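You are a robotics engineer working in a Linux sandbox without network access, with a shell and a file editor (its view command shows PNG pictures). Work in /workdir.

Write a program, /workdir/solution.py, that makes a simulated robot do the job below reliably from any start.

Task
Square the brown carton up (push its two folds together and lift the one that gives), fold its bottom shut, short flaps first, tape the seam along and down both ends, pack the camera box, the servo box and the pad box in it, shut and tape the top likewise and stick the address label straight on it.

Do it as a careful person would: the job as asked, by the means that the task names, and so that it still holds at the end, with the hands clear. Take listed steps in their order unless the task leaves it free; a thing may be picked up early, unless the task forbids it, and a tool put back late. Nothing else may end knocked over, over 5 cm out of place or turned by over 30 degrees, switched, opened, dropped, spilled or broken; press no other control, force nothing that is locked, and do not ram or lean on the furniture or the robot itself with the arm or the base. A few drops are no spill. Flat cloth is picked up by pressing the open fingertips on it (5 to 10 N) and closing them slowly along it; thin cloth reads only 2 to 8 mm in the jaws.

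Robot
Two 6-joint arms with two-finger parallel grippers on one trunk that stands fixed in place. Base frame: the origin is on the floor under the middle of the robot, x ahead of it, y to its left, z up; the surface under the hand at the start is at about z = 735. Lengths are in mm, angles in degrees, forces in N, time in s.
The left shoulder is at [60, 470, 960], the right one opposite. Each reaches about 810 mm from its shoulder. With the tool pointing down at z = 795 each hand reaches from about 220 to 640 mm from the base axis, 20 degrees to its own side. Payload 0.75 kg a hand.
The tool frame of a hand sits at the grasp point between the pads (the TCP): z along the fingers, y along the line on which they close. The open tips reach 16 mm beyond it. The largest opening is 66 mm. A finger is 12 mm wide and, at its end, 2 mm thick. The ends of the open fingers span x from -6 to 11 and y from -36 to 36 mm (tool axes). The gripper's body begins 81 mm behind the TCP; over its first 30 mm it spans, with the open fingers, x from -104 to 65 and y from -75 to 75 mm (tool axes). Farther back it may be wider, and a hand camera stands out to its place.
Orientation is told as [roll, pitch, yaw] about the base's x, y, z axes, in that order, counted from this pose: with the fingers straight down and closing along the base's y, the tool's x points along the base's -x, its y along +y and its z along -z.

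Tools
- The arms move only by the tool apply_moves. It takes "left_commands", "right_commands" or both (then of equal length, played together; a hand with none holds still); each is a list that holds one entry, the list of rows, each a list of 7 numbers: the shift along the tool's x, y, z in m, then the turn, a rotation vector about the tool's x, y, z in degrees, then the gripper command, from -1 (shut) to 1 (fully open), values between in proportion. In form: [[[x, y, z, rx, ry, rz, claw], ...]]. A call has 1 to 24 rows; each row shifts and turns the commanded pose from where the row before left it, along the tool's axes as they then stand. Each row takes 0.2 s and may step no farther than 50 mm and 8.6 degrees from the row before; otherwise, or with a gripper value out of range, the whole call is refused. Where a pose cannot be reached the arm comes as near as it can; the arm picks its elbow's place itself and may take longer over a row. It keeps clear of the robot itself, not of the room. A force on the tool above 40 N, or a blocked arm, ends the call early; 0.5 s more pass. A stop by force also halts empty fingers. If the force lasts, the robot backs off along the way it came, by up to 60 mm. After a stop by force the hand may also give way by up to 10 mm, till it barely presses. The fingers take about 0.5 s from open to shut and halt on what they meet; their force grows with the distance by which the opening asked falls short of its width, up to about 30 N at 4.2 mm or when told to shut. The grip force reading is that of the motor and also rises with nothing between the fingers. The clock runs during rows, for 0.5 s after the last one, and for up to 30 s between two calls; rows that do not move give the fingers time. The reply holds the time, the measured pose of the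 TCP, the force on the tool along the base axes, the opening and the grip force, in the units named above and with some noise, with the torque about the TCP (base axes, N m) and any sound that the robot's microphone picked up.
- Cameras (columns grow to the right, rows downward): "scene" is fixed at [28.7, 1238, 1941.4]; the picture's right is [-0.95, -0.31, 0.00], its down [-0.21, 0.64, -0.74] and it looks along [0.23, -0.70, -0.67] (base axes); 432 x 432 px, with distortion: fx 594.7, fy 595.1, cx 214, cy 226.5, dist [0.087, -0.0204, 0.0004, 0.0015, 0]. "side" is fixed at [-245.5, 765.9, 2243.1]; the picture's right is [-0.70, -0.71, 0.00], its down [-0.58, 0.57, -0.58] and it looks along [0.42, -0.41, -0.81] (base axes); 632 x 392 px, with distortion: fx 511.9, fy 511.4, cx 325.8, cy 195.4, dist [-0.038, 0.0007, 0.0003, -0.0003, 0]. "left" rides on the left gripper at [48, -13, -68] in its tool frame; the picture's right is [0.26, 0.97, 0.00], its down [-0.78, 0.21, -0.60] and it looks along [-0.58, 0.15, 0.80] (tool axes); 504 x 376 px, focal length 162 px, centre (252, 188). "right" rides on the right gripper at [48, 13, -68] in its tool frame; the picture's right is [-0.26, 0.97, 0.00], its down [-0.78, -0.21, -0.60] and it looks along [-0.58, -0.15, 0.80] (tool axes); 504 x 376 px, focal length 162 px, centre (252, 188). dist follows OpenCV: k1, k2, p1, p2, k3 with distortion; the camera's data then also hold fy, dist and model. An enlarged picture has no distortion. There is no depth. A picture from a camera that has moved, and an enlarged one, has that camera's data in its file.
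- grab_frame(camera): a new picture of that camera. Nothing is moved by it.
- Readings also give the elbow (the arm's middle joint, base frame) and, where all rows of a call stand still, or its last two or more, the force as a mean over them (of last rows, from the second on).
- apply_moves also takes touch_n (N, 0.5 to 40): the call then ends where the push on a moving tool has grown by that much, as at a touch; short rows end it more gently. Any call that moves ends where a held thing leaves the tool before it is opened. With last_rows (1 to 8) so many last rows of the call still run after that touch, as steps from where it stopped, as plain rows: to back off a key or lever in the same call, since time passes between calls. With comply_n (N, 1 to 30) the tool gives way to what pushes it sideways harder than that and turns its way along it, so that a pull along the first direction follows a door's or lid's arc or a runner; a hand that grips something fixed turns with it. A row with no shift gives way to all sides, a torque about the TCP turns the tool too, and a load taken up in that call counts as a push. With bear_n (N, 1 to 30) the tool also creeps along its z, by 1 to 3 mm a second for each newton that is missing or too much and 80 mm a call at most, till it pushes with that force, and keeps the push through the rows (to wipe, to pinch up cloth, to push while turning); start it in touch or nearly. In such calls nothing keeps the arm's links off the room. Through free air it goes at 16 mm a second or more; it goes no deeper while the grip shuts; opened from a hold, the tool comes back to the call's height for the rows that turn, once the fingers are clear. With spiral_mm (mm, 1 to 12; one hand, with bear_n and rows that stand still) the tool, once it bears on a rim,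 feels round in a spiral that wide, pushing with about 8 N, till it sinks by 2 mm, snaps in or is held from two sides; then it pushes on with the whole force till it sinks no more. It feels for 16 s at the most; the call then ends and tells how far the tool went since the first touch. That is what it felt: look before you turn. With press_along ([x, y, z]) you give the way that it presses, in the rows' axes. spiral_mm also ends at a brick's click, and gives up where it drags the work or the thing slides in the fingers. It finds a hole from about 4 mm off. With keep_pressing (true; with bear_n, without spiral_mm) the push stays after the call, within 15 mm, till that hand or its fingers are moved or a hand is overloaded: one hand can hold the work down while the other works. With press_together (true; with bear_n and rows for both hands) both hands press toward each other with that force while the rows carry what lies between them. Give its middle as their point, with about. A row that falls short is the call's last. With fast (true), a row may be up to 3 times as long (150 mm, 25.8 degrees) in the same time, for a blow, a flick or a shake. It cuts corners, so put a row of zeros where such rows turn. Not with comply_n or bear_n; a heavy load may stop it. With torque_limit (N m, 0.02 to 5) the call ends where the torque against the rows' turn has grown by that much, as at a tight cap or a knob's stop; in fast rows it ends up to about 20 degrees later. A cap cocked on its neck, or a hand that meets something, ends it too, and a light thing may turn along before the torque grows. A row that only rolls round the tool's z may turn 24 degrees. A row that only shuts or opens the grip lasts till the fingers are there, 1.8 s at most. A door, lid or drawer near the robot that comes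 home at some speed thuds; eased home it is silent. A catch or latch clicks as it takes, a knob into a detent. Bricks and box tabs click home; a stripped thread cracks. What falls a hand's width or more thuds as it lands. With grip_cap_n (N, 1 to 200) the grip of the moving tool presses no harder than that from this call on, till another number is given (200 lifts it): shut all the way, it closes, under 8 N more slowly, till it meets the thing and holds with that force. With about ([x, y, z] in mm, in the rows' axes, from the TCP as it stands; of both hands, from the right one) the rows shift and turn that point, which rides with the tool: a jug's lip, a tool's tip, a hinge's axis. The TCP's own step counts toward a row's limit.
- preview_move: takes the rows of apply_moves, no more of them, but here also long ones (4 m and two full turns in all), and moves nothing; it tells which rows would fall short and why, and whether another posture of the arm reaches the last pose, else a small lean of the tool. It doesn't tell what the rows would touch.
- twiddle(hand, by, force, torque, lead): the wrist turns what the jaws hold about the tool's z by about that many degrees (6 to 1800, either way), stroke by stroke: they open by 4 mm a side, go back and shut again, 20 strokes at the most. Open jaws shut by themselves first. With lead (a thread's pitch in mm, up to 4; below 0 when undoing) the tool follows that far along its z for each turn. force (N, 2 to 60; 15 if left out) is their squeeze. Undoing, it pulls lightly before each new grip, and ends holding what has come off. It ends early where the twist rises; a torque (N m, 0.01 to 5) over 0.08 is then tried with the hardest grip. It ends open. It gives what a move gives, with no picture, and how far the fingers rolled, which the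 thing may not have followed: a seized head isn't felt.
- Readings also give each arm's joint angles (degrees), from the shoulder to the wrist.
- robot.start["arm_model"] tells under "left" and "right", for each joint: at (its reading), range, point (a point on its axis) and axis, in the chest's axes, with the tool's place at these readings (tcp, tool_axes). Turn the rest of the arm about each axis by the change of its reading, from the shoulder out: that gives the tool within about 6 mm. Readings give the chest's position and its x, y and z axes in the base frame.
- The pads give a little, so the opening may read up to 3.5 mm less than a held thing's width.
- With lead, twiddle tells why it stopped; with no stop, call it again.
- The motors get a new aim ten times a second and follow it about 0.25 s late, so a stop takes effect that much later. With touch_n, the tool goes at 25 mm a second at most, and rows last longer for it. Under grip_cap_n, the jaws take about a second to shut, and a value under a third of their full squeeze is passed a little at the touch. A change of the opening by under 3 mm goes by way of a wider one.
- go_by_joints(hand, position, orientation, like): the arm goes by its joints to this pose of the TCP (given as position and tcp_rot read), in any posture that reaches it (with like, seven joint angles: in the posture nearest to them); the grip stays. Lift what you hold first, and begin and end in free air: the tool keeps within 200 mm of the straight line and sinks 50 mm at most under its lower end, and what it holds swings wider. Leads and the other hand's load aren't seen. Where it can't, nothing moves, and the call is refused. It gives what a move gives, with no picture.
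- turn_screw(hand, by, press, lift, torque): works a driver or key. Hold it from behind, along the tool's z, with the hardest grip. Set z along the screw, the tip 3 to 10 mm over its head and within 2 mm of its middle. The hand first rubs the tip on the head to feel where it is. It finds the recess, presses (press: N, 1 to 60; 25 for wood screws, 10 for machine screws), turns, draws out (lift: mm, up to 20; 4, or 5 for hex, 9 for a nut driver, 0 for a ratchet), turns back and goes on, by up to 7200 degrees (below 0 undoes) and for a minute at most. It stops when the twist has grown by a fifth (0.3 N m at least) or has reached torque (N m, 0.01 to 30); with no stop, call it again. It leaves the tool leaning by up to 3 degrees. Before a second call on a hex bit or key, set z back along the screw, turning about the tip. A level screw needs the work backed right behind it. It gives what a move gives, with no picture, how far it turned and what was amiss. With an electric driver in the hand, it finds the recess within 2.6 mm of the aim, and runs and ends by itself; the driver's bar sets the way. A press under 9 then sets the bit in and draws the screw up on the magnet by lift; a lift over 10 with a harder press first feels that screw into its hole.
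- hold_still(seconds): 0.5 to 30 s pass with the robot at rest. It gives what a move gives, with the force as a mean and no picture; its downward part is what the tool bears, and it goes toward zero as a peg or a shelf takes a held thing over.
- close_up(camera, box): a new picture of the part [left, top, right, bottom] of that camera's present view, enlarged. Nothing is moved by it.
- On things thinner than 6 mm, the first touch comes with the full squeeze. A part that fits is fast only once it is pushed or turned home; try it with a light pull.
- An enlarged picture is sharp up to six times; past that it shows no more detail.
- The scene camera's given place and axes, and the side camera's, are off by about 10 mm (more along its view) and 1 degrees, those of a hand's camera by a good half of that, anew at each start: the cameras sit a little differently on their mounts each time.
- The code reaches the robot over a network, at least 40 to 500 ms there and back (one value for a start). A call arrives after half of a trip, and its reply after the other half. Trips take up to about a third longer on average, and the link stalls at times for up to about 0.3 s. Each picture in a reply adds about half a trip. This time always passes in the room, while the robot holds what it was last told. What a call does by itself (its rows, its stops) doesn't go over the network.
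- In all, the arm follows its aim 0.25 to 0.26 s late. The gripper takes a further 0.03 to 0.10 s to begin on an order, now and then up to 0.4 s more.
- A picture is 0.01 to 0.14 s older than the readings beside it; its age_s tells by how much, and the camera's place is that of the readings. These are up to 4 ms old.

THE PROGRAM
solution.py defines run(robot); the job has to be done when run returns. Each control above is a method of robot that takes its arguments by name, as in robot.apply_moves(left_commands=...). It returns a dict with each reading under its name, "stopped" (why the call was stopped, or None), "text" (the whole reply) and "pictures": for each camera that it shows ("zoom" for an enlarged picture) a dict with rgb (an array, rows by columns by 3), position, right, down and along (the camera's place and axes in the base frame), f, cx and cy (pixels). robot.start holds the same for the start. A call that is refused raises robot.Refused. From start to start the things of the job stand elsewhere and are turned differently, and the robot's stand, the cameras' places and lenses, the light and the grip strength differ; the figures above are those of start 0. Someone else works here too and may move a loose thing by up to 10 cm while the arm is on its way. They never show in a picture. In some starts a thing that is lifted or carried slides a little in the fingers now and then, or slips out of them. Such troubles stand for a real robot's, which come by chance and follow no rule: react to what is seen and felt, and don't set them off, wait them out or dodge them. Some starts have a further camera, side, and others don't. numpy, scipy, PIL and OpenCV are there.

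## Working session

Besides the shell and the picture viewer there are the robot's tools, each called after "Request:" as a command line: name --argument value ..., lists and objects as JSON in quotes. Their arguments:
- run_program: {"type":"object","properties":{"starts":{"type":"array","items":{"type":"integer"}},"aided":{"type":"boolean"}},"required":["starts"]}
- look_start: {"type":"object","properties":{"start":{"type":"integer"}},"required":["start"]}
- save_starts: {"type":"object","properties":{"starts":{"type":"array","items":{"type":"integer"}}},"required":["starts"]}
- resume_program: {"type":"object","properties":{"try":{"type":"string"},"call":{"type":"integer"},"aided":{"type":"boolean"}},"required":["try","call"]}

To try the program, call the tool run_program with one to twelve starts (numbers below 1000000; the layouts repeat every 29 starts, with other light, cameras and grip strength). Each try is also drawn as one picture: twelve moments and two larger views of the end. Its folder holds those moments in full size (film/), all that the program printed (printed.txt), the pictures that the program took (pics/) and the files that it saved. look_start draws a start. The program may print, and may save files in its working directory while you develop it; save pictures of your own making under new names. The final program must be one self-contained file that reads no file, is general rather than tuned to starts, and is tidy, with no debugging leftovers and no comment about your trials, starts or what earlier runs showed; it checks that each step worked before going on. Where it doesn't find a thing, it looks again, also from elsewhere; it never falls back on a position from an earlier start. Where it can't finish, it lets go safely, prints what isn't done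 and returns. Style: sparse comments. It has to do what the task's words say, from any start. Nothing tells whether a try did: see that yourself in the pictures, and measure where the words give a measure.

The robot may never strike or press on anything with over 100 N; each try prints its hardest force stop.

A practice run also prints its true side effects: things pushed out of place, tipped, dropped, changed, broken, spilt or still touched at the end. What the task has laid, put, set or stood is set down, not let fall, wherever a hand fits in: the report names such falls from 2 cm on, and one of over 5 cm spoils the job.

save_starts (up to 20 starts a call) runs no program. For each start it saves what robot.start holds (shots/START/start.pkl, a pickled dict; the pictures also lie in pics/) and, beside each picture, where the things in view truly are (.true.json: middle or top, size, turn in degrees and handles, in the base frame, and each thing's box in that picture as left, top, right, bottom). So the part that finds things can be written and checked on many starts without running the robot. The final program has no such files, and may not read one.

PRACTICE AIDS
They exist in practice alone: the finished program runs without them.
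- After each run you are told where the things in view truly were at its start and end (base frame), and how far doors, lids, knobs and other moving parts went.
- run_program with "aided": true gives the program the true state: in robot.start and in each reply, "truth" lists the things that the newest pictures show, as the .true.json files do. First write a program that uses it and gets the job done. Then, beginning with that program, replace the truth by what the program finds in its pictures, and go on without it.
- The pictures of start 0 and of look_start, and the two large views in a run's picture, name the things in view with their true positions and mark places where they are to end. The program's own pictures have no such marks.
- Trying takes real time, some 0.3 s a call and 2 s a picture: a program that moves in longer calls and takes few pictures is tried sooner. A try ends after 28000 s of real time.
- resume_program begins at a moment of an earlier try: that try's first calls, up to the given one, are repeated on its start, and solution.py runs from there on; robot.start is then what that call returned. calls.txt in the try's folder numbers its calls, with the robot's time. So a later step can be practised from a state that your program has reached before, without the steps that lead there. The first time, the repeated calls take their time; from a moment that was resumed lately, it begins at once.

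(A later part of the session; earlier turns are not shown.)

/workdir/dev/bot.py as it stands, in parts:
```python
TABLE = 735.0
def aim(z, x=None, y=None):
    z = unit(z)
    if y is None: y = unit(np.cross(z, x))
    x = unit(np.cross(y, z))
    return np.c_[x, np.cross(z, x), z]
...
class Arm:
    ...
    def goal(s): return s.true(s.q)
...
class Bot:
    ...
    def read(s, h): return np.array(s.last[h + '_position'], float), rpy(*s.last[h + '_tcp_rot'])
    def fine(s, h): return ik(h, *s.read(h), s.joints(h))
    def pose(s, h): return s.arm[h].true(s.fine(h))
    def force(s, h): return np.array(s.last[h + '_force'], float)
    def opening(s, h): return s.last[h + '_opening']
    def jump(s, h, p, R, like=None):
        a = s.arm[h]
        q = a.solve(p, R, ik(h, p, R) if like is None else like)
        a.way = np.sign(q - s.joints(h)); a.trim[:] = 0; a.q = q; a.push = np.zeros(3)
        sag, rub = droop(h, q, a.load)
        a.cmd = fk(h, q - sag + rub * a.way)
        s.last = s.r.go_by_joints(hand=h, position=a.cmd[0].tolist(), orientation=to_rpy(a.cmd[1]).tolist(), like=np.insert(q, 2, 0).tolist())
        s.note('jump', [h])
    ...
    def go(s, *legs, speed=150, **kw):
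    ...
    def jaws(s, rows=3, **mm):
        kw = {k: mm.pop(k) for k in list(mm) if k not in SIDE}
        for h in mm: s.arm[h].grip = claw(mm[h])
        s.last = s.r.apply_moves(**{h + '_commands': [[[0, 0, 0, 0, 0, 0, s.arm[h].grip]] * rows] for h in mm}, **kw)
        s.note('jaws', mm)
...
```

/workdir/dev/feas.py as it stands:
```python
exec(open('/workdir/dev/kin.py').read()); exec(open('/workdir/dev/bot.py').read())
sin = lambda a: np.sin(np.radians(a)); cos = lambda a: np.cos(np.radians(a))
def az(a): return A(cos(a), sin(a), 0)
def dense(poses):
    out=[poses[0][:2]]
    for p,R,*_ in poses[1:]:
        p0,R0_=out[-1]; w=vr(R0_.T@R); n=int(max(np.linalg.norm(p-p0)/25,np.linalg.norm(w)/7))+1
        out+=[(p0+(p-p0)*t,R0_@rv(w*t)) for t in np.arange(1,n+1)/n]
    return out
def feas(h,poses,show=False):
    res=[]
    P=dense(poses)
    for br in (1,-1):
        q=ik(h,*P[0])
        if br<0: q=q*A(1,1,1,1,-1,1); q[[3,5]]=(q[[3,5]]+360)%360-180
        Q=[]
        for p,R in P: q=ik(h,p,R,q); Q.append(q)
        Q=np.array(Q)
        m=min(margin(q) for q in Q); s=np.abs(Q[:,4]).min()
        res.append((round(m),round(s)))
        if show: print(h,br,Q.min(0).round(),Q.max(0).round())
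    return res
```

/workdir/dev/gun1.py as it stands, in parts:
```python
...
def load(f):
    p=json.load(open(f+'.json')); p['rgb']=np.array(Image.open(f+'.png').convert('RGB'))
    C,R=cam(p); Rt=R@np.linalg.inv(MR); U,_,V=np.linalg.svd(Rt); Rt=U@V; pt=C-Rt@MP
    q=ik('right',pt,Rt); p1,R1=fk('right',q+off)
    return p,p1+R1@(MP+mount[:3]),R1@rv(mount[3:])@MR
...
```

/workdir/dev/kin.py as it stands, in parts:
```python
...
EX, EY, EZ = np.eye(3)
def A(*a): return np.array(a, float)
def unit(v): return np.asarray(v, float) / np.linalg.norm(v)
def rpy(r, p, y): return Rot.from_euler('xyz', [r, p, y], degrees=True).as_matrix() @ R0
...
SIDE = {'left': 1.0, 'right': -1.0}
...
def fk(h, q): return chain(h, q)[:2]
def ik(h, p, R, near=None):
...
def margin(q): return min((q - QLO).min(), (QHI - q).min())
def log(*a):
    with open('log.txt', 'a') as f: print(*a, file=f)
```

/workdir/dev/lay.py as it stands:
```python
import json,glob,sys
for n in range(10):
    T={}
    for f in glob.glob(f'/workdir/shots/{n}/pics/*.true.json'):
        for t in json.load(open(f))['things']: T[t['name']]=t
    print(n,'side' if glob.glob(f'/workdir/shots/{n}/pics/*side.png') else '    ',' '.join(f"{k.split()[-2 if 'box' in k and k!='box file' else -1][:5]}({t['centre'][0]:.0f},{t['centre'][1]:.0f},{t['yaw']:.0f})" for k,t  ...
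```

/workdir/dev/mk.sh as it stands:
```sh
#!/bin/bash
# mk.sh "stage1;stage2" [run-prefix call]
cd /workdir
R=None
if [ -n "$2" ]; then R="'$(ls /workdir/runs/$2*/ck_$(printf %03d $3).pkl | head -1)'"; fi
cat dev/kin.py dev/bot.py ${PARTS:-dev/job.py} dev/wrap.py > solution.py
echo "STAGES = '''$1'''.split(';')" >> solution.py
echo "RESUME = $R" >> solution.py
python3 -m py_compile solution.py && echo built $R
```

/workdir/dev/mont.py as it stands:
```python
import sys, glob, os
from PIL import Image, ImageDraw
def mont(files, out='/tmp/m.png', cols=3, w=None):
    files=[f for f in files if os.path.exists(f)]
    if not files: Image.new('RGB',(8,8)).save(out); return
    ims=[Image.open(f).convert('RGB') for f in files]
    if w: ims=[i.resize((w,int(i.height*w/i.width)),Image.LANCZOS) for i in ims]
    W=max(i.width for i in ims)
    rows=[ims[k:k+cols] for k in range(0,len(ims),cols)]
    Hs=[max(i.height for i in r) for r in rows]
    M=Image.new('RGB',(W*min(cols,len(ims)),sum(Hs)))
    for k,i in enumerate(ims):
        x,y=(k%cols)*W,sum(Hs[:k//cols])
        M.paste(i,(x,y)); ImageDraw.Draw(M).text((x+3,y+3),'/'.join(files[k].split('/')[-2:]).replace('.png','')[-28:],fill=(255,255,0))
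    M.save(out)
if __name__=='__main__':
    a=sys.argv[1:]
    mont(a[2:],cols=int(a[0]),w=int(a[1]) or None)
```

View /tmp/m1.png

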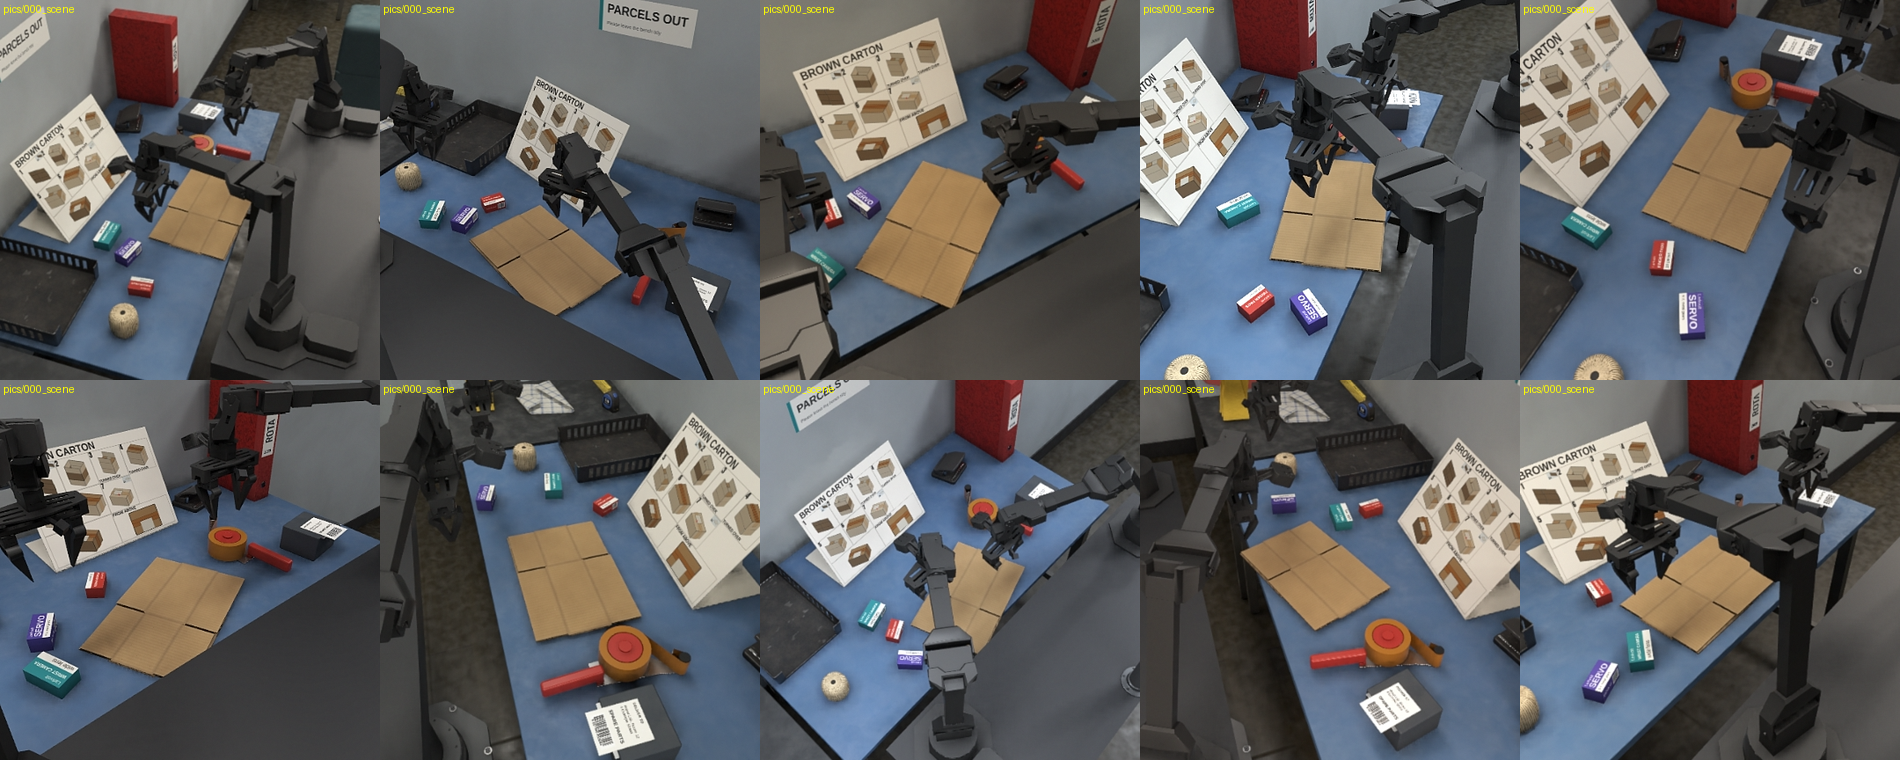

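View /tmp/m.png

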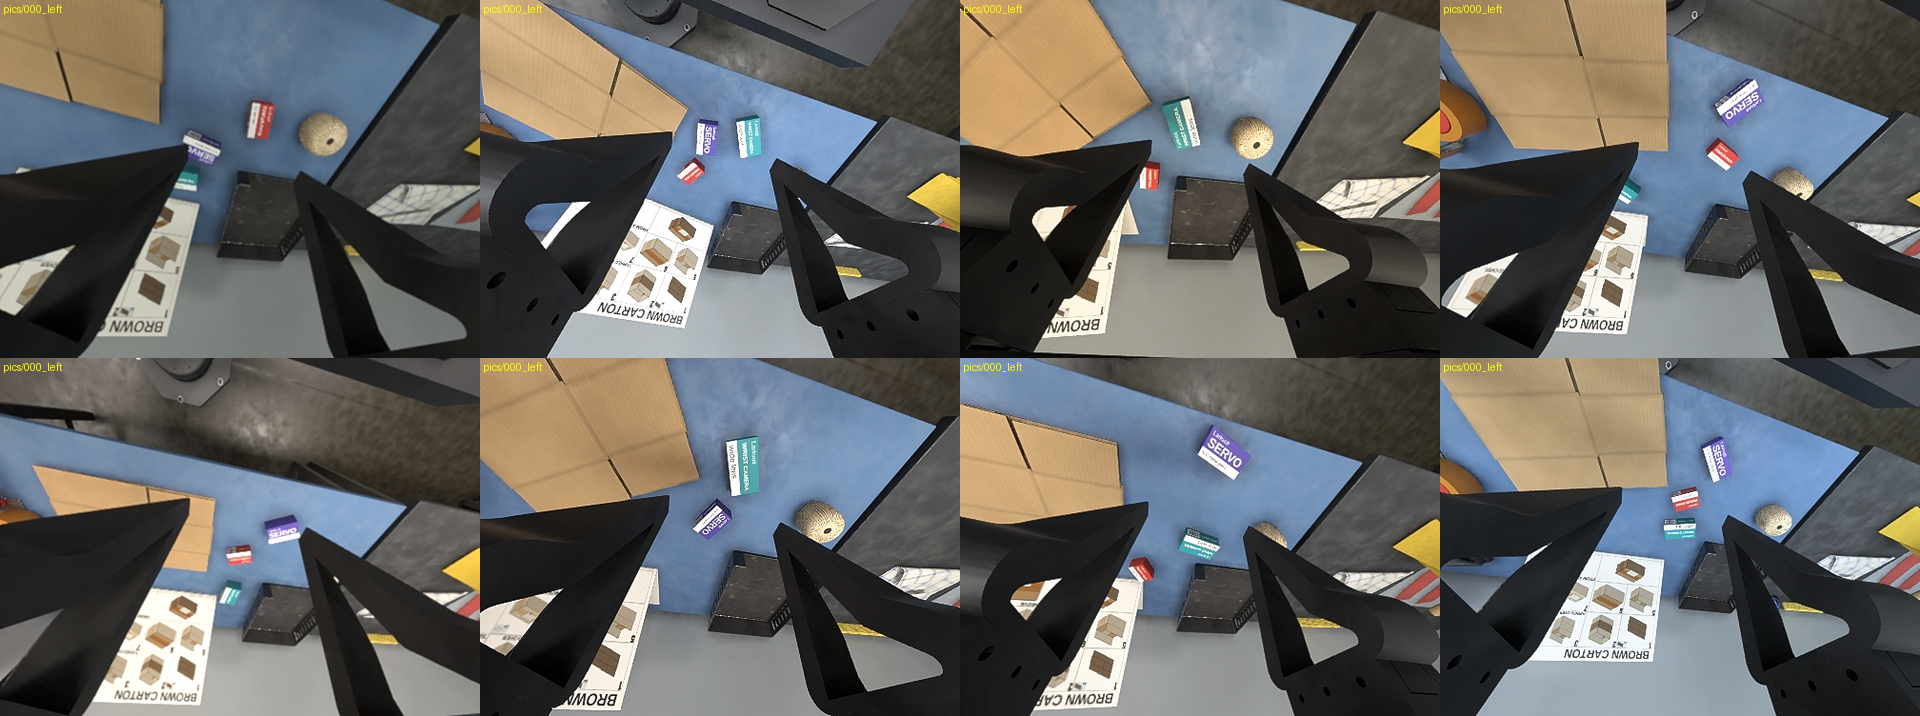

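Request:
save_starts --starts '[10,11,12,13,14,15,16,17,18]'

```text
shots/10: start.pkl, pics/000_scene.true.json, pics/000_right.true.json, pics/000_left.true.json, pics/000_side.true.json
shots/11: start.pkl, pics/000_scene.true.json, pics/000_right.true.json, pics/000_left.true.json, pics/000_side.true.json
shots/12: start.pkl, pics/000_scene.true.json, pics/000_right.true.json, pics/000_left.true.json, pics/000_side.true.json
shots/13: start.pkl, pics/000_scene.true.json, pics/000_right.true.json, pics/000_left.true.json, pics/000_side.true.json
shots/14: start.pkl, pics/000_scene.true.json, pics/000_right.true.json, pics/000_left.true.json, pics/000_side.true.json
shots/15: start.pkl, pics/000_scene.true.json, pics/000_right.true.json, pics/000_left.true.json, pics/000_side.true.json
shots/16: start.pkl, pics/000_scene.true.json, pics/000_right.true.json, pics/000_left.true.json, pics/000_side.true.json
shots/17: start.pkl, pics/000_scene.true.json, pics/000_right.true.json, pics/000_left.true.json, pics/000_side.true.json
shots/18: start.pkl, pics/000_scene.true.json, pics/000_right.true.json, pics/000_left.true.json, pics/000_side.true.json
```

```bash
cd /workdir; sed -i 's/range(10)/range(19)/' dev/lay.py; python3 dev/lay.py | tail -9; cd dev; time python3 an5.py; cat gmap.py; cat e1.py; nproc
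```

```text
10 side label(403,-335,-90) camer(453,480,-126) pad(397,343,92) gun(444,-186,2) servo(336,438,123)
11 side label(492,-417,-114) carto(435,125,-90) camer(476,319,70) pad(614,319,-126) gun(425,-206,8) servo(337,421,-161)
12 side label(453,-420,-101) twine(385,570,-90) carto(326,100,-69) camer(515,306,-172) pad(298,437,-41) servo(312,285,100)
13 side label(453,-435,-90) twine(485,520,-90) carto(485,75,-90) camer(547,278,95) pad(653,244,-167) servo(350,390,113)
14 side label(403,-385,-90) twine(435,570,-90) carto(435,125,-90) camer(457,302,87) pad(605,208,-146) gun(444,-236,2) servo(319,398,-22)
15 side label(392,-458,-81) carto(442,54,-91) camer(585,235,91) pad(496,361,129) servo(364,265,50)
16 side label(397,-483,-88) twine(435,470,-90) camer(433,341,-151) leafl(691,29,-89) pad(475,235,114) servo(288,236,-103)
17 side label(453,-485,-90) camer(476,330,91) pad(542,334,94) servo(335,312,173)
18 side label(407,-371,-110) twine(435,620,-90) carto(366,144,-91) camer(472,407,83) pad(557,158,-107) gun(514,-201,5) servo(302,359,93)
0 left  0.30 1136 off [ 0.88  0.56 -0.39 -3.02  0.74 -0.27] mount [ 1.37 -0.34  5.78  0.71 -0.02  0.08] g   
0 left g 0.26 1136 off [ 0.88  0.77 -0.57 -3.04  0.75 -0.32] mount [ 1.93 -0.2   6.33  0.78 -0.12  0.04] g [ 0.   -0.04  0.03  0.09  0.12 -0.11]  
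0 left gb 0.25 1136 off [ 0.87  0.78 -0.56 -3.06  0.75 -0.31] mount [ 2.05 -0.37  5.8   0.78 -0.09  0.04] g [-0.   -0.03  0.02  0.31 -0.03 -0.01] [ 0.    0.07 -0.06 -0.1   0.04 -0.04] 
0 left gbs 0.27 1136 off [ 0.85  0.77 -0.62 -3.06  0.73 -0.3 ] mount [ 2.04 -0.66  5.76  0.78 -0.11  0.04] g [ 0.   -0.02  0.04  0.19  0.08 -0.02] [ 0.    0.07 -0.06 -0.07  0.01 -0.06] [-0.04 -0.02 -0.   -0.04  0.02 -0.08]
0 right  0.37 1018 off [-0.58 -0.01  0.33  2.47 -1.09  4.35] mount [ 5.29  6.58 -7.56 -0.75 -0.37 -0.05] g   
0 right g 0.33 1018 off [-0.62 -0.67  0.45  2.48 -1.26  4.29] mount [ 4.11  6.35 -6.3  -0.92 -0.27  0.05] g [-0.    0.07  0.05  0.1  -0.06 -0.08]  
0 right gb 0.31 1018 off [-0.64 -0.81  0.68  2.53 -1.34  4.29] mount [ 3.42  5.98 -6.32 -0.95 -0.28  0.06] g [ 0.    0.08  0.02  0.01 -0.75 -0.01] [ 0.   -0.08  0.07  0.1   0.21  0.04] 
0 right gbs 0.29 1018 off [-0.66 -0.6   0.59  2.53 -1.31  4.21] mount [ 3.75  6.22 -6.89 -0.92 -0.29  0.07] g [ 0.    0.06  0.03  0.05 -0.66 -0.01] [-0.   -0.06  0.06  0.07  0.17 -0.05] [-0.   -0.   -0.02  0.03 -0.01  0.04]
4 left  0.39 2073 off [-0.09  0.33 -0.19  0.23  0.79 -2.85] mount [-1.98 -1.22  7.75  0.5  -0.38  0.02] g   
4 left g 0.29 2073 off [-0.15  0.91 -0.38  0.23  0.9  -2.92] mount [-1.52 -1.99  7.    0.46 -0.39  0.04] g [-0.   -0.06 -0.01 -0.31 -0.16 -0.25]  
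4 left gb 0.29 2073 off [-0.15  0.79 -0.35  0.24  0.88 -2.89] mount [-1.57 -1.94  7.16  0.46 -0.39  0.07] g [ 0.   -0.06  0.   -0.34 -0.09  0.01] [ 0.    0.07 -0.04  0.01 -0.02 -0.06] 
4 left gbs 0.27 2073 off [-0.14  0.88 -0.41  0.23  0.9  -2.91] mount [-1.39 -2.06  6.9   0.44 -0.43  0.04] g [ 0.   -0.06 -0.   -0.37 -0.06  0.03] [ 0.    0.08 -0.04 -0.   -0.03 -0.06] [-0.01  0.   -0.   -0.02  0.01  0.02]
4 right  0.31 1288 off [ 1.1  -0.08  0.17 -1.85 -1.64 -1.57] mount [ 0.76  0.92  3.92  0.22 -0.45 -0.08] g   
4 right g 0.24 1288 off [ 1.04 -0.92  0.79 -1.77 -1.8  -1.57] mount [-0.93 -0.16  4.51  0.1  -0.23 -0.08] g [ 0.    0.06 -0.03  0.18  0.12  2.78]  
4 right gb 0.24 1288 off [ 1.04 -0.81  0.66 -1.77 -1.78 -1.57] mount [-0.77 -0.16  4.48  0.09 -0.23 -0.08] g [ 0.    0.05 -0.02  0.28  0.17  0.01] [ 0.   -0.08  0.07 -0.04 -0.02  0.2 ] 
4 right gbs 0.23 1288 off [ 1.03 -0.79  0.69 -1.76 -1.79 -1.61] mount [-0.86 -0.16  4.36  0.09 -0.22 -0.07] g [-0.    0.05 -0.03  0.22  0.22  0.01] [ 0.   -0.07  0.07 -0.03 -0.03  0.16] [ 0.    0.01 -0.    0.01  0.01  0.03]
5 left  0.38 1349 off [-0.55  0.38 -0.33  0.82  1.21 -1.77] mount [-0.7  -0.6   3.52 -0.18 -0.7  -0.04] g   
5 left g 0.34 1349 off [-0.57  0.76 -0.38  0.83  1.19 -1.78] mount [-0.57 -0.71  2.71 -0.18 -0.66  0.  ] g [ 0.   -0.05 -0.01 -0.55 -0.02  0.1 ]  
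5 left gb 0.33 1349 off [-0.57  0.65 -0.27  0.85  1.19 -1.8 ] mount [-0.94 -0.86  3.11 -0.21 -0.63 -0.01] g [ 0.   -0.06 -0.02 -0.76 -0.   -0.03] [ 0.    0.07 -0.03  0.08 -0.    0.1 ] 
5 left gbs 0.30 1349 off [-0.58  0.6  -0.26  0.86  1.15 -1.84] mount [-0.71 -0.81  3.9  -0.17 -0.67 -0.02] g [-0.   -0.06 -0.01 -0.72  0.13 -0.02] [-0.    0.06 -0.03  0.1  -0.03  0.05] [-0.02  0.05  0.03  0.01 -0.01 -0.02]
5 right  0.37 1080 off [-1.06  0.42 -0.5   2.59  1.13 -2.47] mount [-5.59  1.96  7.39 -0.37 -0.22 -0.  ] g   
5 right g 0.29 1080 off [-1.02  1.16 -1.06  2.57  1.34 -2.43] mount [-4.48  2.45  6.38 -0.22 -0.34 -0.05] g [ 0.   -0.06  0.03 -0.04 -0.07 -0.01]  
5 right gb 0.29 1080 off [-1.01  1.14 -1.01  2.55  1.37 -2.43] mount [-4.32  2.59  6.21 -0.2  -0.32 -0.06] g [ 0.   -0.06  0.03  0.04  0.04 -0.02] [-0.    0.09 -0.09 -0.05 -0.04  0.01] 
5 right gbs 0.27 1080 off [-1.    1.31 -0.8   2.53  1.37 -2.44] mount [-4.04  2.72  5.8  -0.18 -0.42 -0.05] g [ 0.   -0.08 -0.04 -0.18  0.06 -0.01] [-0.    0.1  -0.08  0.02 -0.05 -0.09] [-0.01 -0.03 -0.04 -0.01  0.01  0.02]
exec(open('/workdir/dev/feas.py').read())
def gun(C,yaw,top,a,z,lean,tilt=0):
    e=az(yaw); w=np.cross(EZ,e); d=-e
    Rt=ry(-tilt)@R0@rz(180); g=A(-35,-15.5,0)
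    x=-EZ*cos(lean)-d*sin(lean); Rw=np.c_[x,np.cross(-w,x),-w]
    return C+a*e+(top+z)*EZ+Rw@(g-A(142,-49,0)), Rw@Rt
def ev(C,yaw,top,l0,l1,tilt):
    P=dense([gun(C,yaw,top,*k,tilt) for k in ((145,20,l0),(145,-45,l0),(120,-45,l0),(120,0,l0),(80,10,5),(-60,10,15),(-120,10,l1-15),(-120,-50,l1),(-150,-50,l1-20))])
    best=None
    for br in (1,-1):
        q=ik('right',*P[0])
        if br<0: q=q*A(1,1,1,1,-1,1); q[[3,5]]=(q[[3,5]]+360)%360-180
        Q=[]
        for p,R in P: q=ik('right',p,R,q); Q.append(q)
        m=min(margin(q) for q in Q); s=min(abs(q[4]) for q in Q); G=max(levers('right',q)[1] for q in Q)
        if best is None or min(m,s)>min(best[:2]): best=(m,s,G,br)
    return '%3.0f %3.0f %.2f %+d'%best
if __name__=='__main__':
  for top in (913,839):
   for tilt in (0,20):
    print('top',top,'tilt',tilt)
    for C in ((400,-20),(400,-70),(440,-20),(440,-70),(440,-120),(470,-70),(470,-120)):
        print(C,' | '.join(ev(A(*C,0),yaw,top,-35,60,tilt) for yaw in (-25,-35,-45,-55,-65)))
L, Rr = 'left', 'right'
sin = lambda a: np.sin(np.radians(a)); cos = lambda a: np.cos(np.radians(a))
def run(robot):
    b = Bot(robot)
    b.arm[L].off = A(.88,.56+.5,-.39,-3.02,.74,-.27); b.arm[Rr].off = A(-.58,0,.33,2.47,-1.09,4.35)
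    c = A(361,96,TABLE); yaw=-94.4
    first = True
    for k,(lt,rt,rop) in enumerate(((28,18,0),(28,28,0),(20,20,0),(28,15,66))):
        e = rz(yaw) @ EX; f = np.cross(EZ, e); F0 = c - 110*e; K = c + 110*e; V = c+40*e+60*EZ
        RL = aim(e*sin(lt) - EZ*cos(lt), x=-f); RR = aim(-e*sin(rt) - EZ*cos(rt), x=-f)
        left = lambda P: (P - RL @ A(0,0,16), RL, 0)
        right = lambda P: (P - RR @ A(0,-rop/2,16), RR, rop)
        if first: b.jump(Rr, *right(K+165*e+60*EZ)[:2]); b.jump(L, *left(F0-15*e+60*EZ)[:2]); first=False
        b.go({Rr:right(K+165*e+30*EZ), L:left(F0-15*e+30*EZ)}, speed=80)
        b.go({Rr:right(K+165*e+2*EZ), L:left(F0-15*e+0*EZ)}, speed=30)
        b.go({Rr:right(K+150*e+2*EZ), L:left(F0+0*EZ)}, speed=30)
        for j,(s,up) in enumerate(((10,3),(20,8),(20,22),(23,40))):
            b.go({Rr:right(K+(150-s)*e+up*EZ), L:left(F0+s*.8*e-s*.15*EZ)}, speed=20)
            b.snap('side','s%d_%d'%(k,j),V,300)
            if b.last['stopped']: break
        if b.T['left wall']['now']>5:
            for h in SIDE: 
                p,R=b.arm[h].goal; b.go({h:(p+A(0,SIDE[h]*40,20),R)},speed=30)
            b.snap('side','end',V,300); return
        b.go({Rr:right(K+140*e+4*EZ), L:left(F0+5*e)}, speed=30)
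        b.go({Rr:right(K+165*e+4*EZ), L:left(F0-15*e+2*EZ)},{Rr:right(K+165*e+30*EZ), L:left(F0-15*e+30*EZ)}, speed=50)
        b.snap('side','r%d'%k,V,300)
        c = A(*b.T['brown carton']['centre'][:2],TABLE); yaw=b.T['brown carton']['yaw']
2
real	1m38.475s
user	2m6.698s
sys	0m0.519s
```

```bash
cd /workdir; cat > dev/e5.py <<'EOF'
L, R_ = 'left', 'right'
sin = lambda a: np.sin(np.radians(a)); cos = lambda a: np.cos(np.radians(a))
def az(a): return A(cos(a), sin(a), 0)
class Job(Bot):
    def park(s, h): s.jump(h, A(300, 500 * SIDE[h], 1000), rpy(0, 0, 0))
    def keep(s, h, tag, r, k):
        s.rec.append(dict(h=h, tag=tag, q=s.fine(h) if h in SIDE else None, op=s.opening(h) if h in SIDE else None, p=r['pictures'][k], truth=r.get('truth')))
    def collect(s):
        s.rec = []; rng = np.random.default_rng(1)
        for h in SIDE: s.park(h)
        T = {}
        fixed = [k for k in s.r.start['pictures'] if k not in SIDE]
        for k in fixed:
            r = s.r.grab_frame(camera=k); s.keep(k, 'wide', r, k); T.update({t['name']: t for t in r['truth']})
        for t in s.r.start['truth']: T.setdefault(t['name'], t)
        c = T['brown carton']; e = az(c['yaw']); M = A(*c['centre'][:2], TABLE) + 75 * e
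        for k in fixed:
            p = s.r.start['pictures'][k]; d = M - p['position']; z = d @ p['along']; H, W = p['rgb'].shape[:2]
            u, v = p['cx'] + p['f'] * (d @ p['right']) / z, p['cy'] + p['f'] * (d @ p['down']) / z; m = 260 * p['f'] / z
            s.keep(k, 'zoom', s.r.close_up(camera=k, box=[int(max(0, u - m)), int(max(0, v - m)), int(min(W, u + m)), int(min(H, v + m))]), 'zoom')
        for h in SIDE:
            n = 0
            while n < 16:
                P = A(rng.uniform(280, 520), M[1] + SIDE[h] * rng.uniform(-120, 380), rng.uniform(860, 1030))
                z = unit(M - P + rng.normal(0, 50, 3) * A(1, 1, 0)); R = aim(z, x=az(rng.uniform(0, 360))); q = ik(h, P, R)
                if z[2] > -.35 or margin(q) < 8 or np.linalg.norm(fk(h, q)[0] - P) > 1 or abs(q[4]) < 12 or q[2] < 25 or (P - 200 * z)[0] > 540: continue
                if rng.random() < .3 and q[4] < 70:
                    q = q * A(1, 1, 1, 1, -1, 1); q[[3, 5]] = q[[3, 5]] % 360 - 180
                    if margin(q) < 8: continue
                try: s.jump(h, P, R, like=q)
                except (s.r.Refused, Stop) as x: log('refused', x); continue
                n += 1; s.keep(h, 'view', s.r.grab_frame(camera=h), h)
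            s.jump(h, A(M[0] - 30, M[1] + 120 * SIDE[h], 850), rpy(0, 0, 0) if 1 else 0)
            s.jump(h, A(M[0], M[1] + 120 * SIDE[h], 850), aim(A(-.45, 0, -.9), x=-EX))
            for g in (66, 33, 0):
                s.jaws(**{h: g}); s.keep(h, 'fing', s.r.grab_frame(camera=h), h)
                s.keep(h, 'fingz', s.r.close_up(camera=h, box=[150, 112, 354, 264]), 'zoom')
            others = [A(*t['centre'][:2]) for k, t in T.items() if 'carton' not in k]
            n = 0
            for _ in range(3000):
                P = A(rng.uniform(360, 600), rng.uniform(-150, 520) * SIDE[h], TABLE); d = P - M
                if abs(d @ e) < 215 and abs(d @ np.cross(EZ, e)) < 160 or min(np.linalg.norm(P[:2] - o) for o in others) < 90 or abs(P[1]) > 430: continue
                g = T.get('red tape gun', {'centre': [480, -200, 0]})
                if abs(P[1] - g['centre'][1]) < 100: continue
                lean = rng.choice([0, 25]); R = aim(az(rng.uniform(0, 360)) * sin(lean) - EZ * cos(lean), x=az(rng.uniform(0, 360))); q = ik(h, P, R)
                P = P - R @ A(0, 0, 16) + EZ * 6 * abs(R[2, 0])
                if margin(q) < 8 or q[2] < 25 or np.linalg.norm(fk(h, q)[0] - P + R @ A(0, 0, 16)) > 40: continue
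                try:
                    s.jump(h, P + 130 * EZ, R); s.go({h: (P + 25 * EZ, R)})
                    for z in range(18, -25, -4):
                        s.go({h: (P + z * EZ, R)}, speed=20)
                        if s.pose(h)[0][2] - s.arm[h].goal[0][2] > 4.5: break
                    s.rec.append(dict(h=h, tag='touch', q=s.fine(h), F=s.force(h)))
                    s.go({h: (P + 130 * EZ, R)})
                except (s.r.Refused, Stop) as x: log('refused', x); break
                n += 1
                if n == 3: break
            s.jaws(**{h: 66}); s.park(h)
        pickle.dump(s.rec, open('rec.pkl', 'wb')); s.rec = None
EOF
PARTS=dev/e5.py dev/mk.sh "collect"
```

```text
built None
```

Request:
run_program --starts '[0,2,4,5]' --aided true

```text
start 0: the program ran to its end; ended at 212 s after 153 calls; force stops 2, the hardest at 47 N; side effects: none; picture: runs/061_start0/film.png
truly, at the start (base frame, mm): brown carton middle [361.0, 96.0, 737.0], turned -94.0 degrees; camera box middle [613.0, 236.0, 752.0], turned 89.0 degrees; brown carton inside top [317.0, 99.0, 813.0], turned -94.0 degrees; servo box middle [523.0, 282.0, 755.0], turned -104.0 degrees; pad box middle [439.0, 391.0, 751.0], turned 6.0 degrees; address label middle [498.0, -450.0, 810.0], turned -100.0 degrees; ball of twine middle [435.0, 520.0, 770.0], turned -90.0 degrees; brown carton back bottom flap middle [261.0, -47.0, 746.0], turned to 0.0 degrees (shut 90.0, open 0.0); brown carton back wall middle [350.0, -54.0, 746.0], turned to 178.0 degrees (shut 90.0, open 0.0); brown carton left wall middle [364.0, 131.0, 743.0], turned to 2.0 degrees (shut 90.0, open 0.0); brown carton left top flap middle [449.0, 124.0, 743.0], turned to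 0.0 degrees (shut 90.0, open 0.0); brown carton back top flap middle [438.0, -61.0, 746.0], turned to 0.0 degrees (shut 90.0, open 0.0); brown carton front bottom flap middle [273.0, 103.0, 737.0], turned to 0.0 degrees (shut 90.0, open 0.0); brown carton left bottom flap middle [279.0, 137.0, 743.0], turned to 0.0 degrees (shut 90.0, open 0.0); brown carton front top flap middle [450.0, 89.0, 737.0], turned to 0.0 degrees (shut 90.0, open 0.0); red tape gun middle [433.0, -275.0, 764.0], turned -5.0 degrees
truly, at the end (base frame, mm): camera box middle [613.0, 236.0, 752.0], turned 89.0 degrees; brown carton inside top [317.0, 99.0, 813.0], turned -94.0 degrees; servo box middle [523.0, 282.0, 755.0], turned -104.0 degrees; pad box middle [439.0, 391.0, 751.0], turned 6.0 degrees; address label middle [498.0, -450.0, 810.0], turned -100.0 degrees; ball of twine middle [435.0, 520.0, 770.0], turned -90.0 degrees; label feeder middle [531.0, -456.0, 772.0], turned -100.0 degrees; red tape gun middle [433.0, -275.0, 764.0], turned -5.0 degrees; brown carton left bottom flap middle [279.0, 137.0, 743.0], turned to 0.0 degrees (shut 90.0, open 0.0)
truly, parts that move: brown carton back bottom flap turns from 90 (shut) to 0 (open) degrees: 0 at the start, 0 to 0 on the way, 0 at the end; brown carton back wall turns from 90 (shut) to 0 (open) degrees: 178 at the start, 178 to 178 on the way, 178 at the end; brown carton left wall turns from 90 (shut) to 0 (open) degrees: 2 at the start, 2 to 2 on the way, 2 at the end; brown carton left top flap turns from 90 (shut) to 0 (open) degrees: 0 at the start, 0 to 0 on the way, 0 at the end; brown carton back top flap turns from 90 (shut) to 0 (open) degrees: 0 at the start, 0 to 0 on the way, 0 at the end; brown carton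 front bottom flap turns from 90 (shut) to 0 (open) degrees: 0 at the start, 0 to 0 on the way, 0 at the end; brown carton left bottom flap turns from 90 (shut) to 0 (open) degrees: 0 at the start, 0 to 0 on the way, 0 at the end; brown carton front top flap turns from 90 (shut) to 0 (open) degrees: 0 at the start, 0 to 0 on the way, 0 at the end

start 2: the program ran to its end; ended at 146 s after 112 calls; force stops 0; side effects: none; picture: runs/061_start2/film.png
truly, at the start (base frame, mm): brown carton middle [371.0, 203.0, 737.0], turned -53.0 degrees; camera box middle [435.0, 428.0, 752.0], turned -157.0 degrees; brown carton inside top [335.0, 177.0, 813.0], turned -53.0 degrees; servo box middle [564.0, 275.0, 755.0], turned -160.0 degrees; pad box middle [576.0, 361.0, 751.0], turned -3.0 degrees; address label middle [504.0, -429.0, 810.0], turned -64.0 degrees; brown carton back bottom flap middle [389.0, 30.0, 746.0], turned to 0.0 degrees (shut 90.0, open 0.0); brown carton front bottom flap middle [300.0, 150.0, 737.0], turned to 0.0 degrees (shut 90.0, open 0.0); brown carton left bottom flap middle [282.0, 181.0, 743.0], turned to 0.0 degrees (shut 90.0, open 0.0); ball of twine middle [435.0, 570.0, 770.0], turned -90.0 degrees; brown carton back wall middle [460.0, 83.0, 746.0], turned to 178.0 degrees (shut 90.0, open 0.0); brown carton left wall middle [350.0, 231.0, 743.0], turned to 2.0 degrees (shut 90.0, open 0.0); brown carton left top flap middle [418.0, 282.0, 743.0], turned to 0.0 degrees (shut 90.0, open 0.0); brown carton front top flap middle [442.0, 256.0, 737.0], turned to 0.0 degrees (shut 90.0, open 0.0); brown carton back top flap middle [532.0, 136.0, 746.0], turned to 0.0 degrees (shut 90.0, open 0.0); red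 tape gun middle [476.0, -205.0, 764.0], turned 7.0 degrees
truly, at the end (base frame, mm): brown carton middle [371.0, 203.0, 737.0], turned -53.0 degrees; camera box middle [435.0, 428.0, 752.0], turned -157.0 degrees; brown carton inside top [335.0, 177.0, 813.0], turned -53.0 degrees; servo box middle [564.0, 275.0, 755.0], turned -160.0 degrees; pad box middle [576.0, 361.0, 751.0], turned -3.0 degrees; address label middle [504.0, -429.0, 810.0], turned -64.0 degrees; brown carton back bottom flap middle [389.0, 30.0, 746.0], turned to 0.0 degrees (shut 90.0, open 0.0); brown carton back wall middle [460.0, 83.0, 746.0], turned to 178.0 degrees (shut 90.0, open 0.0); brown carton front bottom flap middle [300.0, 150.0, 737.0], turned to 0.0 degrees (shut 90.0, open 0.0); brown carton back top flap middle [532.0, 136.0, 746.0], turned to 0.0 degrees (shut 90.0, open 0.0); brown carton left bottom flap middle [282.0, 181.0, 743.0], turned to 0.0 degrees (shut 90.0, open 0.0); brown carton left wall middle [350.0, 231.0, 743.0], turned to 2.0 degrees (shut 90.0, open 0.0); red tape gun middle [476.0, -205.0, 764.0], turned 7.0 degrees; brown carton front top flap middle [442.0, 256.0, 737.0], turned to 0.0 degrees (shut 90.0, open 0.0); ball of twine middle [435.0, 570.0, 770.0], turned -90.0 degrees; brown carton left top flap middle [418.0, 282.0, 743.0], turned to 0.0 degrees (shut 90.0, open 0.0)
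truly, parts that move: brown carton back bottom flap turns from 90 (shut) to 0 (open) degrees: 0 at the start, 0 to 0 on the way, 0 at the end; brown carton front bottom flap turns from 90 (shut) to 0 (open) degrees: 0 at the start, 0 to 0 on the way, 0 at the end; brown carton left bottom flap turns from 90 (shut) to 0 (open) degrees: 0 at the start, 0 to 0 on the way, 0 at the end; brown carton back wall turns from 90 (shut) to 0 (open) degrees: 178 at the start, 178 to 178 on the way, 178 at the end; brown carton left wall turns from 90 (shut) to 0 (open) degrees: 2 at the start, 2 to 2 on the way, 2 at the end; brown carton left top flap turns from 90 (shut) to 0 (open) degrees: 0 at the start, 0 to 0 on the way, 0 at the end; brown carton front top flap turns from 90 (shut) to 0 (open) degrees: 0 at the start, 0 to 0 on the way, 0 at the end; brown carton back top flap turns from 90 (shut) to 0 (open) degrees: 0 at the start, 0 to 0 on the way, 0 at the end

start 4: the program ran to its end; ended at 58 s after 39 calls; force stops 0; side effects: none; picture: runs/061_start4/film.png
truly, at the start (base frame, mm): brown carton middle [535.0, 175.0, 737.0], turned -90.0 degrees; camera box middle [738.0, 374.0, 752.0], turned -7.0 degrees; brown carton inside top [490.0, 175.0, 813.0], turned -90.0 degrees; servo box middle [447.0, 454.0, 755.0], turned 118.0 degrees; pad box middle [556.0, 370.0, 751.0], turned -69.0 degrees; address label middle [503.0, -335.0, 810.0], turned -90.0 degrees; brown carton back bottom flap middle [446.0, 25.0, 746.0], turned to 0.0 degrees (shut 90.0, open 0.0); brown carton right bottom flap middle [450.0, -10.0, 739.0], turned to -0.0 degrees (shut 90.0, open 0.0); brown carton back wall middle [535.0, 25.0, 746.0],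 turned to 178.0 degrees (shut 90.0, open 0.0); brown carton right wall middle [535.0, -10.0, 739.0], turned to 2.0 degrees (shut 90.0, open 0.0); brown carton left bottom flap middle [450.0, 210.0, 743.0], turned to 0.0 degrees (shut 90.0, open 0.0); brown carton front bottom flap middle [446.0, 175.0, 737.0], turned to 0.0 degrees (shut 90.0, open 0.0); red tape gun middle [544.0, -186.0, 764.0], turned 2.0 degrees; brown carton left wall middle [535.0, 210.0, 743.0], turned to 2.0 degrees (shut 90.0, open 0.0); brown carton right top flap middle [620.0, -10.0, 739.0], turned to -0.0 degrees (shut 90.0, open 0.0); brown carton back top flap middle [624.0, 25.0, 746.0], turned to 0.0 degrees (shut 90.0, open 0.0)
truly, at the end (base frame, mm): brown carton middle [535.0, 175.0, 737.0], turned -90.0 degrees; camera box middle [738.0, 374.0, 752.0], turned -7.0 degrees; brown carton inside top [490.0, 175.0, 813.0], turned -90.0 degrees; servo box middle [447.0, 454.0, 755.0], turned 118.0 degrees; pad box middle [556.0, 370.0, 751.0], turned -69.0 degrees; address label middle [503.0, -335.0, 810.0], turned -90.0 degrees; brown carton left wall middle [535.0, 210.0, 743.0], turned to 2.0 degrees (shut 90.0, open 0.0); brown carton left bottom flap middle [450.0, 210.0, 743.0], turned to 0.0 degrees (shut 90.0, open 0.0); brown carton front bottom flap middle [446.0, 175.0, 737.0], turned to 0.0 degrees (shut 90.0, open 0.0); brown carton left top flap middle [620.0, 210.0, 743.0], turned to 0.0 degrees (shut 90.0, open 0.0); brown carton front top flap middle [624.0, 175.0, 737.0], turned to 0.0 degrees (shut 90.0, open 0.0); brown carton back wall middle [535.0, 25.0, 746.0], turned to 178.0 degrees (shut 90.0, open 0.0); brown carton back bottom flap middle [446.0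, 25.0, 746.0], turned to 0.0 degrees (shut 90.0, open 0.0); brown carton back top flap middle [624.0, 25.0, 746.0], turned to 0.0 degrees (shut 90.0, open 0.0); brown carton right wall middle [535.0, -10.0, 739.0], turned to 2.0 degrees (shut 90.0, open 0.0); brown carton right bottom flap middle [450.0, -10.0, 739.0], turned to -0.0 degrees (shut 90.0, open 0.0)
truly, parts that move: brown carton back bottom flap turns from 90 (shut) to 0 (open) degrees: 0 at the start, 0 to 0 on the way, 0 at the end; brown carton right bottom flap turns from 90 (shut) to 0 (open) degrees: -0 at the start, -0 to -0 on the way, -0 at the end; brown carton back wall turns from 90 (shut) to 0 (open) degrees: 178 at the start, 178 to 178 on the way, 178 at the end; brown carton right wall turns from 90 (shut) to 0 (open) degrees: 2 at the start, 2 to 2 on the way, 2 at the end; brown carton left bottom flap turns from 90 (shut) to 0 (open) degrees: 0 at the start, 0 to 0 on the way, 0 at the end; brown carton front bottom flap turns from 90 (shut) to 0 (open) degrees: 0 at the start, 0 to 0 on the way, 0 at the end; brown carton left wall turns from 90 (shut) to 0 (open) degrees: 2 at the start, 2 to 2 on the way, 2 at the end; brown carton right top flap turns from 90 (shut) to 0 (open) degrees: -0 at the start, -0 to -0 on the way, -0 at the end

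start 5: the program ran to its end; ended at 212 s after 153 calls; force stops 0; side effects: none; picture: runs/061_start5/film.png
truly, at the start (base frame, mm): brown carton middle [352.0, 107.0, 737.0], turned -62.0 degrees; camera box middle [372.0, 333.0, 752.0], turned 22.0 degrees; brown carton inside top [312.0, 86.0, 813.0], turned -62.0 degrees; servo box middle [490.0, 302.0, 755.0], turned -31.0 degrees; pad box middle [570.0, 131.0, 751.0], turned 144.0 degrees; address label middle [333.0, -451.0, 810.0], turned -81.0 degrees; brown carton back bottom flap middle [343.0, -67.0, 746.0], turned to 0.0 degrees (shut 90.0, open 0.0); brown carton right bottom flap middle [363.0, -97.0, 739.0], turned to -0.0 degrees (shut 90.0, open 0.0); brown carton back wall middle [422.0, -26.0, 746.0], turned to 178.0 degrees (shut 90.0, open 0.0); brown carton right wall middle [438.0, -57.0, 739.0], turned to 2.0 degrees (shut 90.0, open 0.0); brown carton left top flap middle [411.0, 177.0, 743.0], turned to 0.0 degrees (shut 90.0, open 0.0); brown carton left wall middle [336.0, 138.0, 743.0], turned to 2.0 degrees (shut 90.0, open 0.0); brown carton front top flap middle [431.0, 148.0, 737.0], turned to 0.0 degrees (shut 90.0, open 0.0); brown carton front bottom flap middle [273.0, 65.0, 737.0], turned to 0.0 degrees (shut 90.0, open 0.0); brown carton back top flap middle [500.0, 15.0, 746.0], turned to 0.0 degrees (shut 90.0, open 0.0); brown carton right top flap middle [513.0, -18.0, 739.0], turned to -0.0 degrees (shut 90.0, open 0.0)
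truly, at the end (base frame, mm): brown carton middle [352.0, 107.0, 737.0], turned -62.0 degrees; camera box middle [372.0, 333.0, 752.0], turned 22.0 degrees; brown carton inside top [312.0, 86.0, 813.0], turned -62.0 degrees; servo box middle [490.0, 302.0, 755.0], turned -31.0 degrees; pad box middle [570.0, 131.0, 751.0], turned 144.0 degrees; address label middle [333.0, -451.0, 810.0], turned -81.0 degrees; label feeder middle [365.0, -446.0, 772.0], turned -81.0 degrees; ball of twine middle [435.0, 520.0, 770.0], turned -90.0 degrees; red tape gun middle [458.0, -257.0, 764.0], turned 7.0 degrees; brown carton left top flap middle [411.0, 177.0, 743.0], turned to 0.0 degrees (shut 90.0, open 0.0); brown carton left wall middle [336.0, 138.0, 743.0], turned to 2.0 degrees (shut 90.0, open 0.0)
truly, parts that move: brown carton back bottom flap turns from 90 (shut) to 0 (open) degrees: 0 at the start, 0 to 0 on the way, 0 at the end; brown carton right bottom flap turns from 90 (shut) to 0 (open) degrees: -0 at the start, -0 to -0 on the way, -0 at the end; brown carton back wall turns from 90 (shut) to 0 (open) degrees: 178 at the start, 178 to 178 on the way, 178 at the end; brown carton right wall turns from 90 (shut) to 0 (open) degrees: 2 at the start, 2 to 2 on the way, 2 at the end; brown carton left top flap turns from 90 (shut) to 0 (open) degrees: 0 at the start, 0 to 0 on the way, 0 at the end; brown carton left wall turns from 90 (shut) to 0 (open) degrees: 2 at the start, 2 to 2 on the way, 2 at the end; brown carton front top flap turns from 90 (shut) to 0 (open) degrees: 0 at the start, 0 to 0 on the way, 0 at the end; brown carton front bottom flap turns from 90 (shut) to 0 (open) degrees: 0 at the start, 0 to 0 on the way, 0 at the end
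```

```bash
cd /workdir; ls runs | tail -4; for d in runs/06*; do tail -3 $d/log.txt; grep -c refused $d/log.txt; ls -la $d/rec.pkl; done
```

```text
061_start0
061_start2
061_start4
061_start5
   SAID 153 ['stops so far: 2, the hardest at 47 N']
212 jump r [ 300. -500. 1000.] err [-0.6 -0.4  0. ] [ 0.1 -0.  -0.6] F [ 0.3  0.2 -3.2] op 46.0   
===== done collect call 153
1
-rw-r--r-- 1 agent agent 27771349 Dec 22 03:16 runs/061_start0/rec.pkl
    raise Stop(f'{s.h} hand cannot reach {p} {to_rpy(R)} {q}')
<run_path>.Stop: right hand cannot reach [416.1  23.1 850. ] [ 0.  26.6  0. ] [ 47.9  72.9  11.2  21.1 113.   53.3]

0
    raise Stop(f'{s.h} hand cannot reach {p} {to_rpy(R)} {q}')
<run_path>.Stop: left hand cannot reach [535. 220. 850.] [ 0.  26.6  0. ] [ 23.9  72.4  11.2  12.1 120.4  27.8]

0
209 jaws r [ 485.7 -423.5  881. ] err [ 1.1 -1.9  1.4] [-0.1 -0.3 -0.1] F [ 1.1  1.4 -2.1] op 65.9   
212 jump r [ 300. -500. 1000.] err [-0.3  0.5  0.2] [ 0.2  0.1 -0.1] F [ 4.5 -0.4 -0.4] op 65.9   
===== done collect call 153
0
-rw-r--r-- 1 agent agent 27775980 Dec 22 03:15 runs/061_start5/rec.pklls: cannot access 'runs/061_start2/rec.pkl': No such file or directory
ls: cannot access 'runs/061_start4/rec.pkl': No such file or directory
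```

```bash
cd /workdir; grep -n -B3 -A2 -i "stopp\|blocked\|force on\|refused\|force of" runs/061_start0/log.txt | grep -v SAID | cut -c1-220 | head -24
python3 - <<'EOF'
s=open('/workdir/dev/e5.py').read()
s=s.replace("""            s.jump(h, A(M[0] - 30, M[1] + 120 * SIDE[h], 850), rpy(0, 0, 0) if 1 else 0)
            s.jump(h, A(M[0], M[1] + 120 * SIDE[h], 850), aim(A(-.45, 0, -.9), x=-EX))
""","""            s.jump(h, A(400, 200 * SIDE[h], 880), aim(A(-.3, 0, -.9), x=-EX))
""")
open('/workdir/dev/e5.py','w').write(s)
import pickle,numpy as np
from PIL import Image
for st in (0,5):
    rec=pickle.load(open(f'/workdir/runs/061_start{st}/rec.pkl','rb'))
    for i,e in enumerate([e for e in rec if e['tag']=='fingz']): Image.fromarray(e['p']['rgb']).save(f'/tmp/f{st}_{i}.png')
EOF
PARTS=dev/e5.py dev/mk.sh "collect"; python3 dev/mont.py 3 600 /tmp/f0_{0,1,2,3,4,5}.png /tmp/f5_{0,1,2}.png
```

```text
101-204 move r [ 366.2 -410.8  758. ] err [-0.4 -2.2 -0.1] [-0.1  0.2 -0.2] F [-2.9 -0.7  2.5] op 0.0   
102-205 move r [ 366.2 -410.8  754. ] err [ 1.1 -1.9  0.3] [-0.1 -0.  -0.2] F [-3.3 -1.   2.3] op 0.0   
103-206 move r [ 366.2 -410.8  750. ] err [ 2.  -2.1  2.2] [-0.1 -0.  -0.5] F [-13.   -3.3  15.5] op 0.0   
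105:207 move r [ 366.2 -410.8  746. ] err [ 2.1 -3.1  6.4] [-0.  -0.3 -0.9] F [0.  0.3 1.1] op 0.0 [-0.5 -1.5 -0.   4.7 -0.4 -4.4] stopped in row 2 (right hand): the force on the tool passed its limit at 47 N (the readin
106:refused off track
108:208 jaws r [ 366.2 -410.8  746. ] err [  0.9 -12.3   7.4] [-0.1 -0.4 -3.3] F [-0.7  2.3  4.4] op 46.6 [-1.7 -1.8  0.5  5.8  0.  -4.5] stopped in row 1 (right hand): the force on the tool passed its limit at 41 N (the
110-212 jump r [ 300. -500. 1000.] err [-0.6 -0.4  0. ] [ 0.1 -0.  -0.6] F [ 0.3  0.2 -3.2] op 46.0   
built None
```

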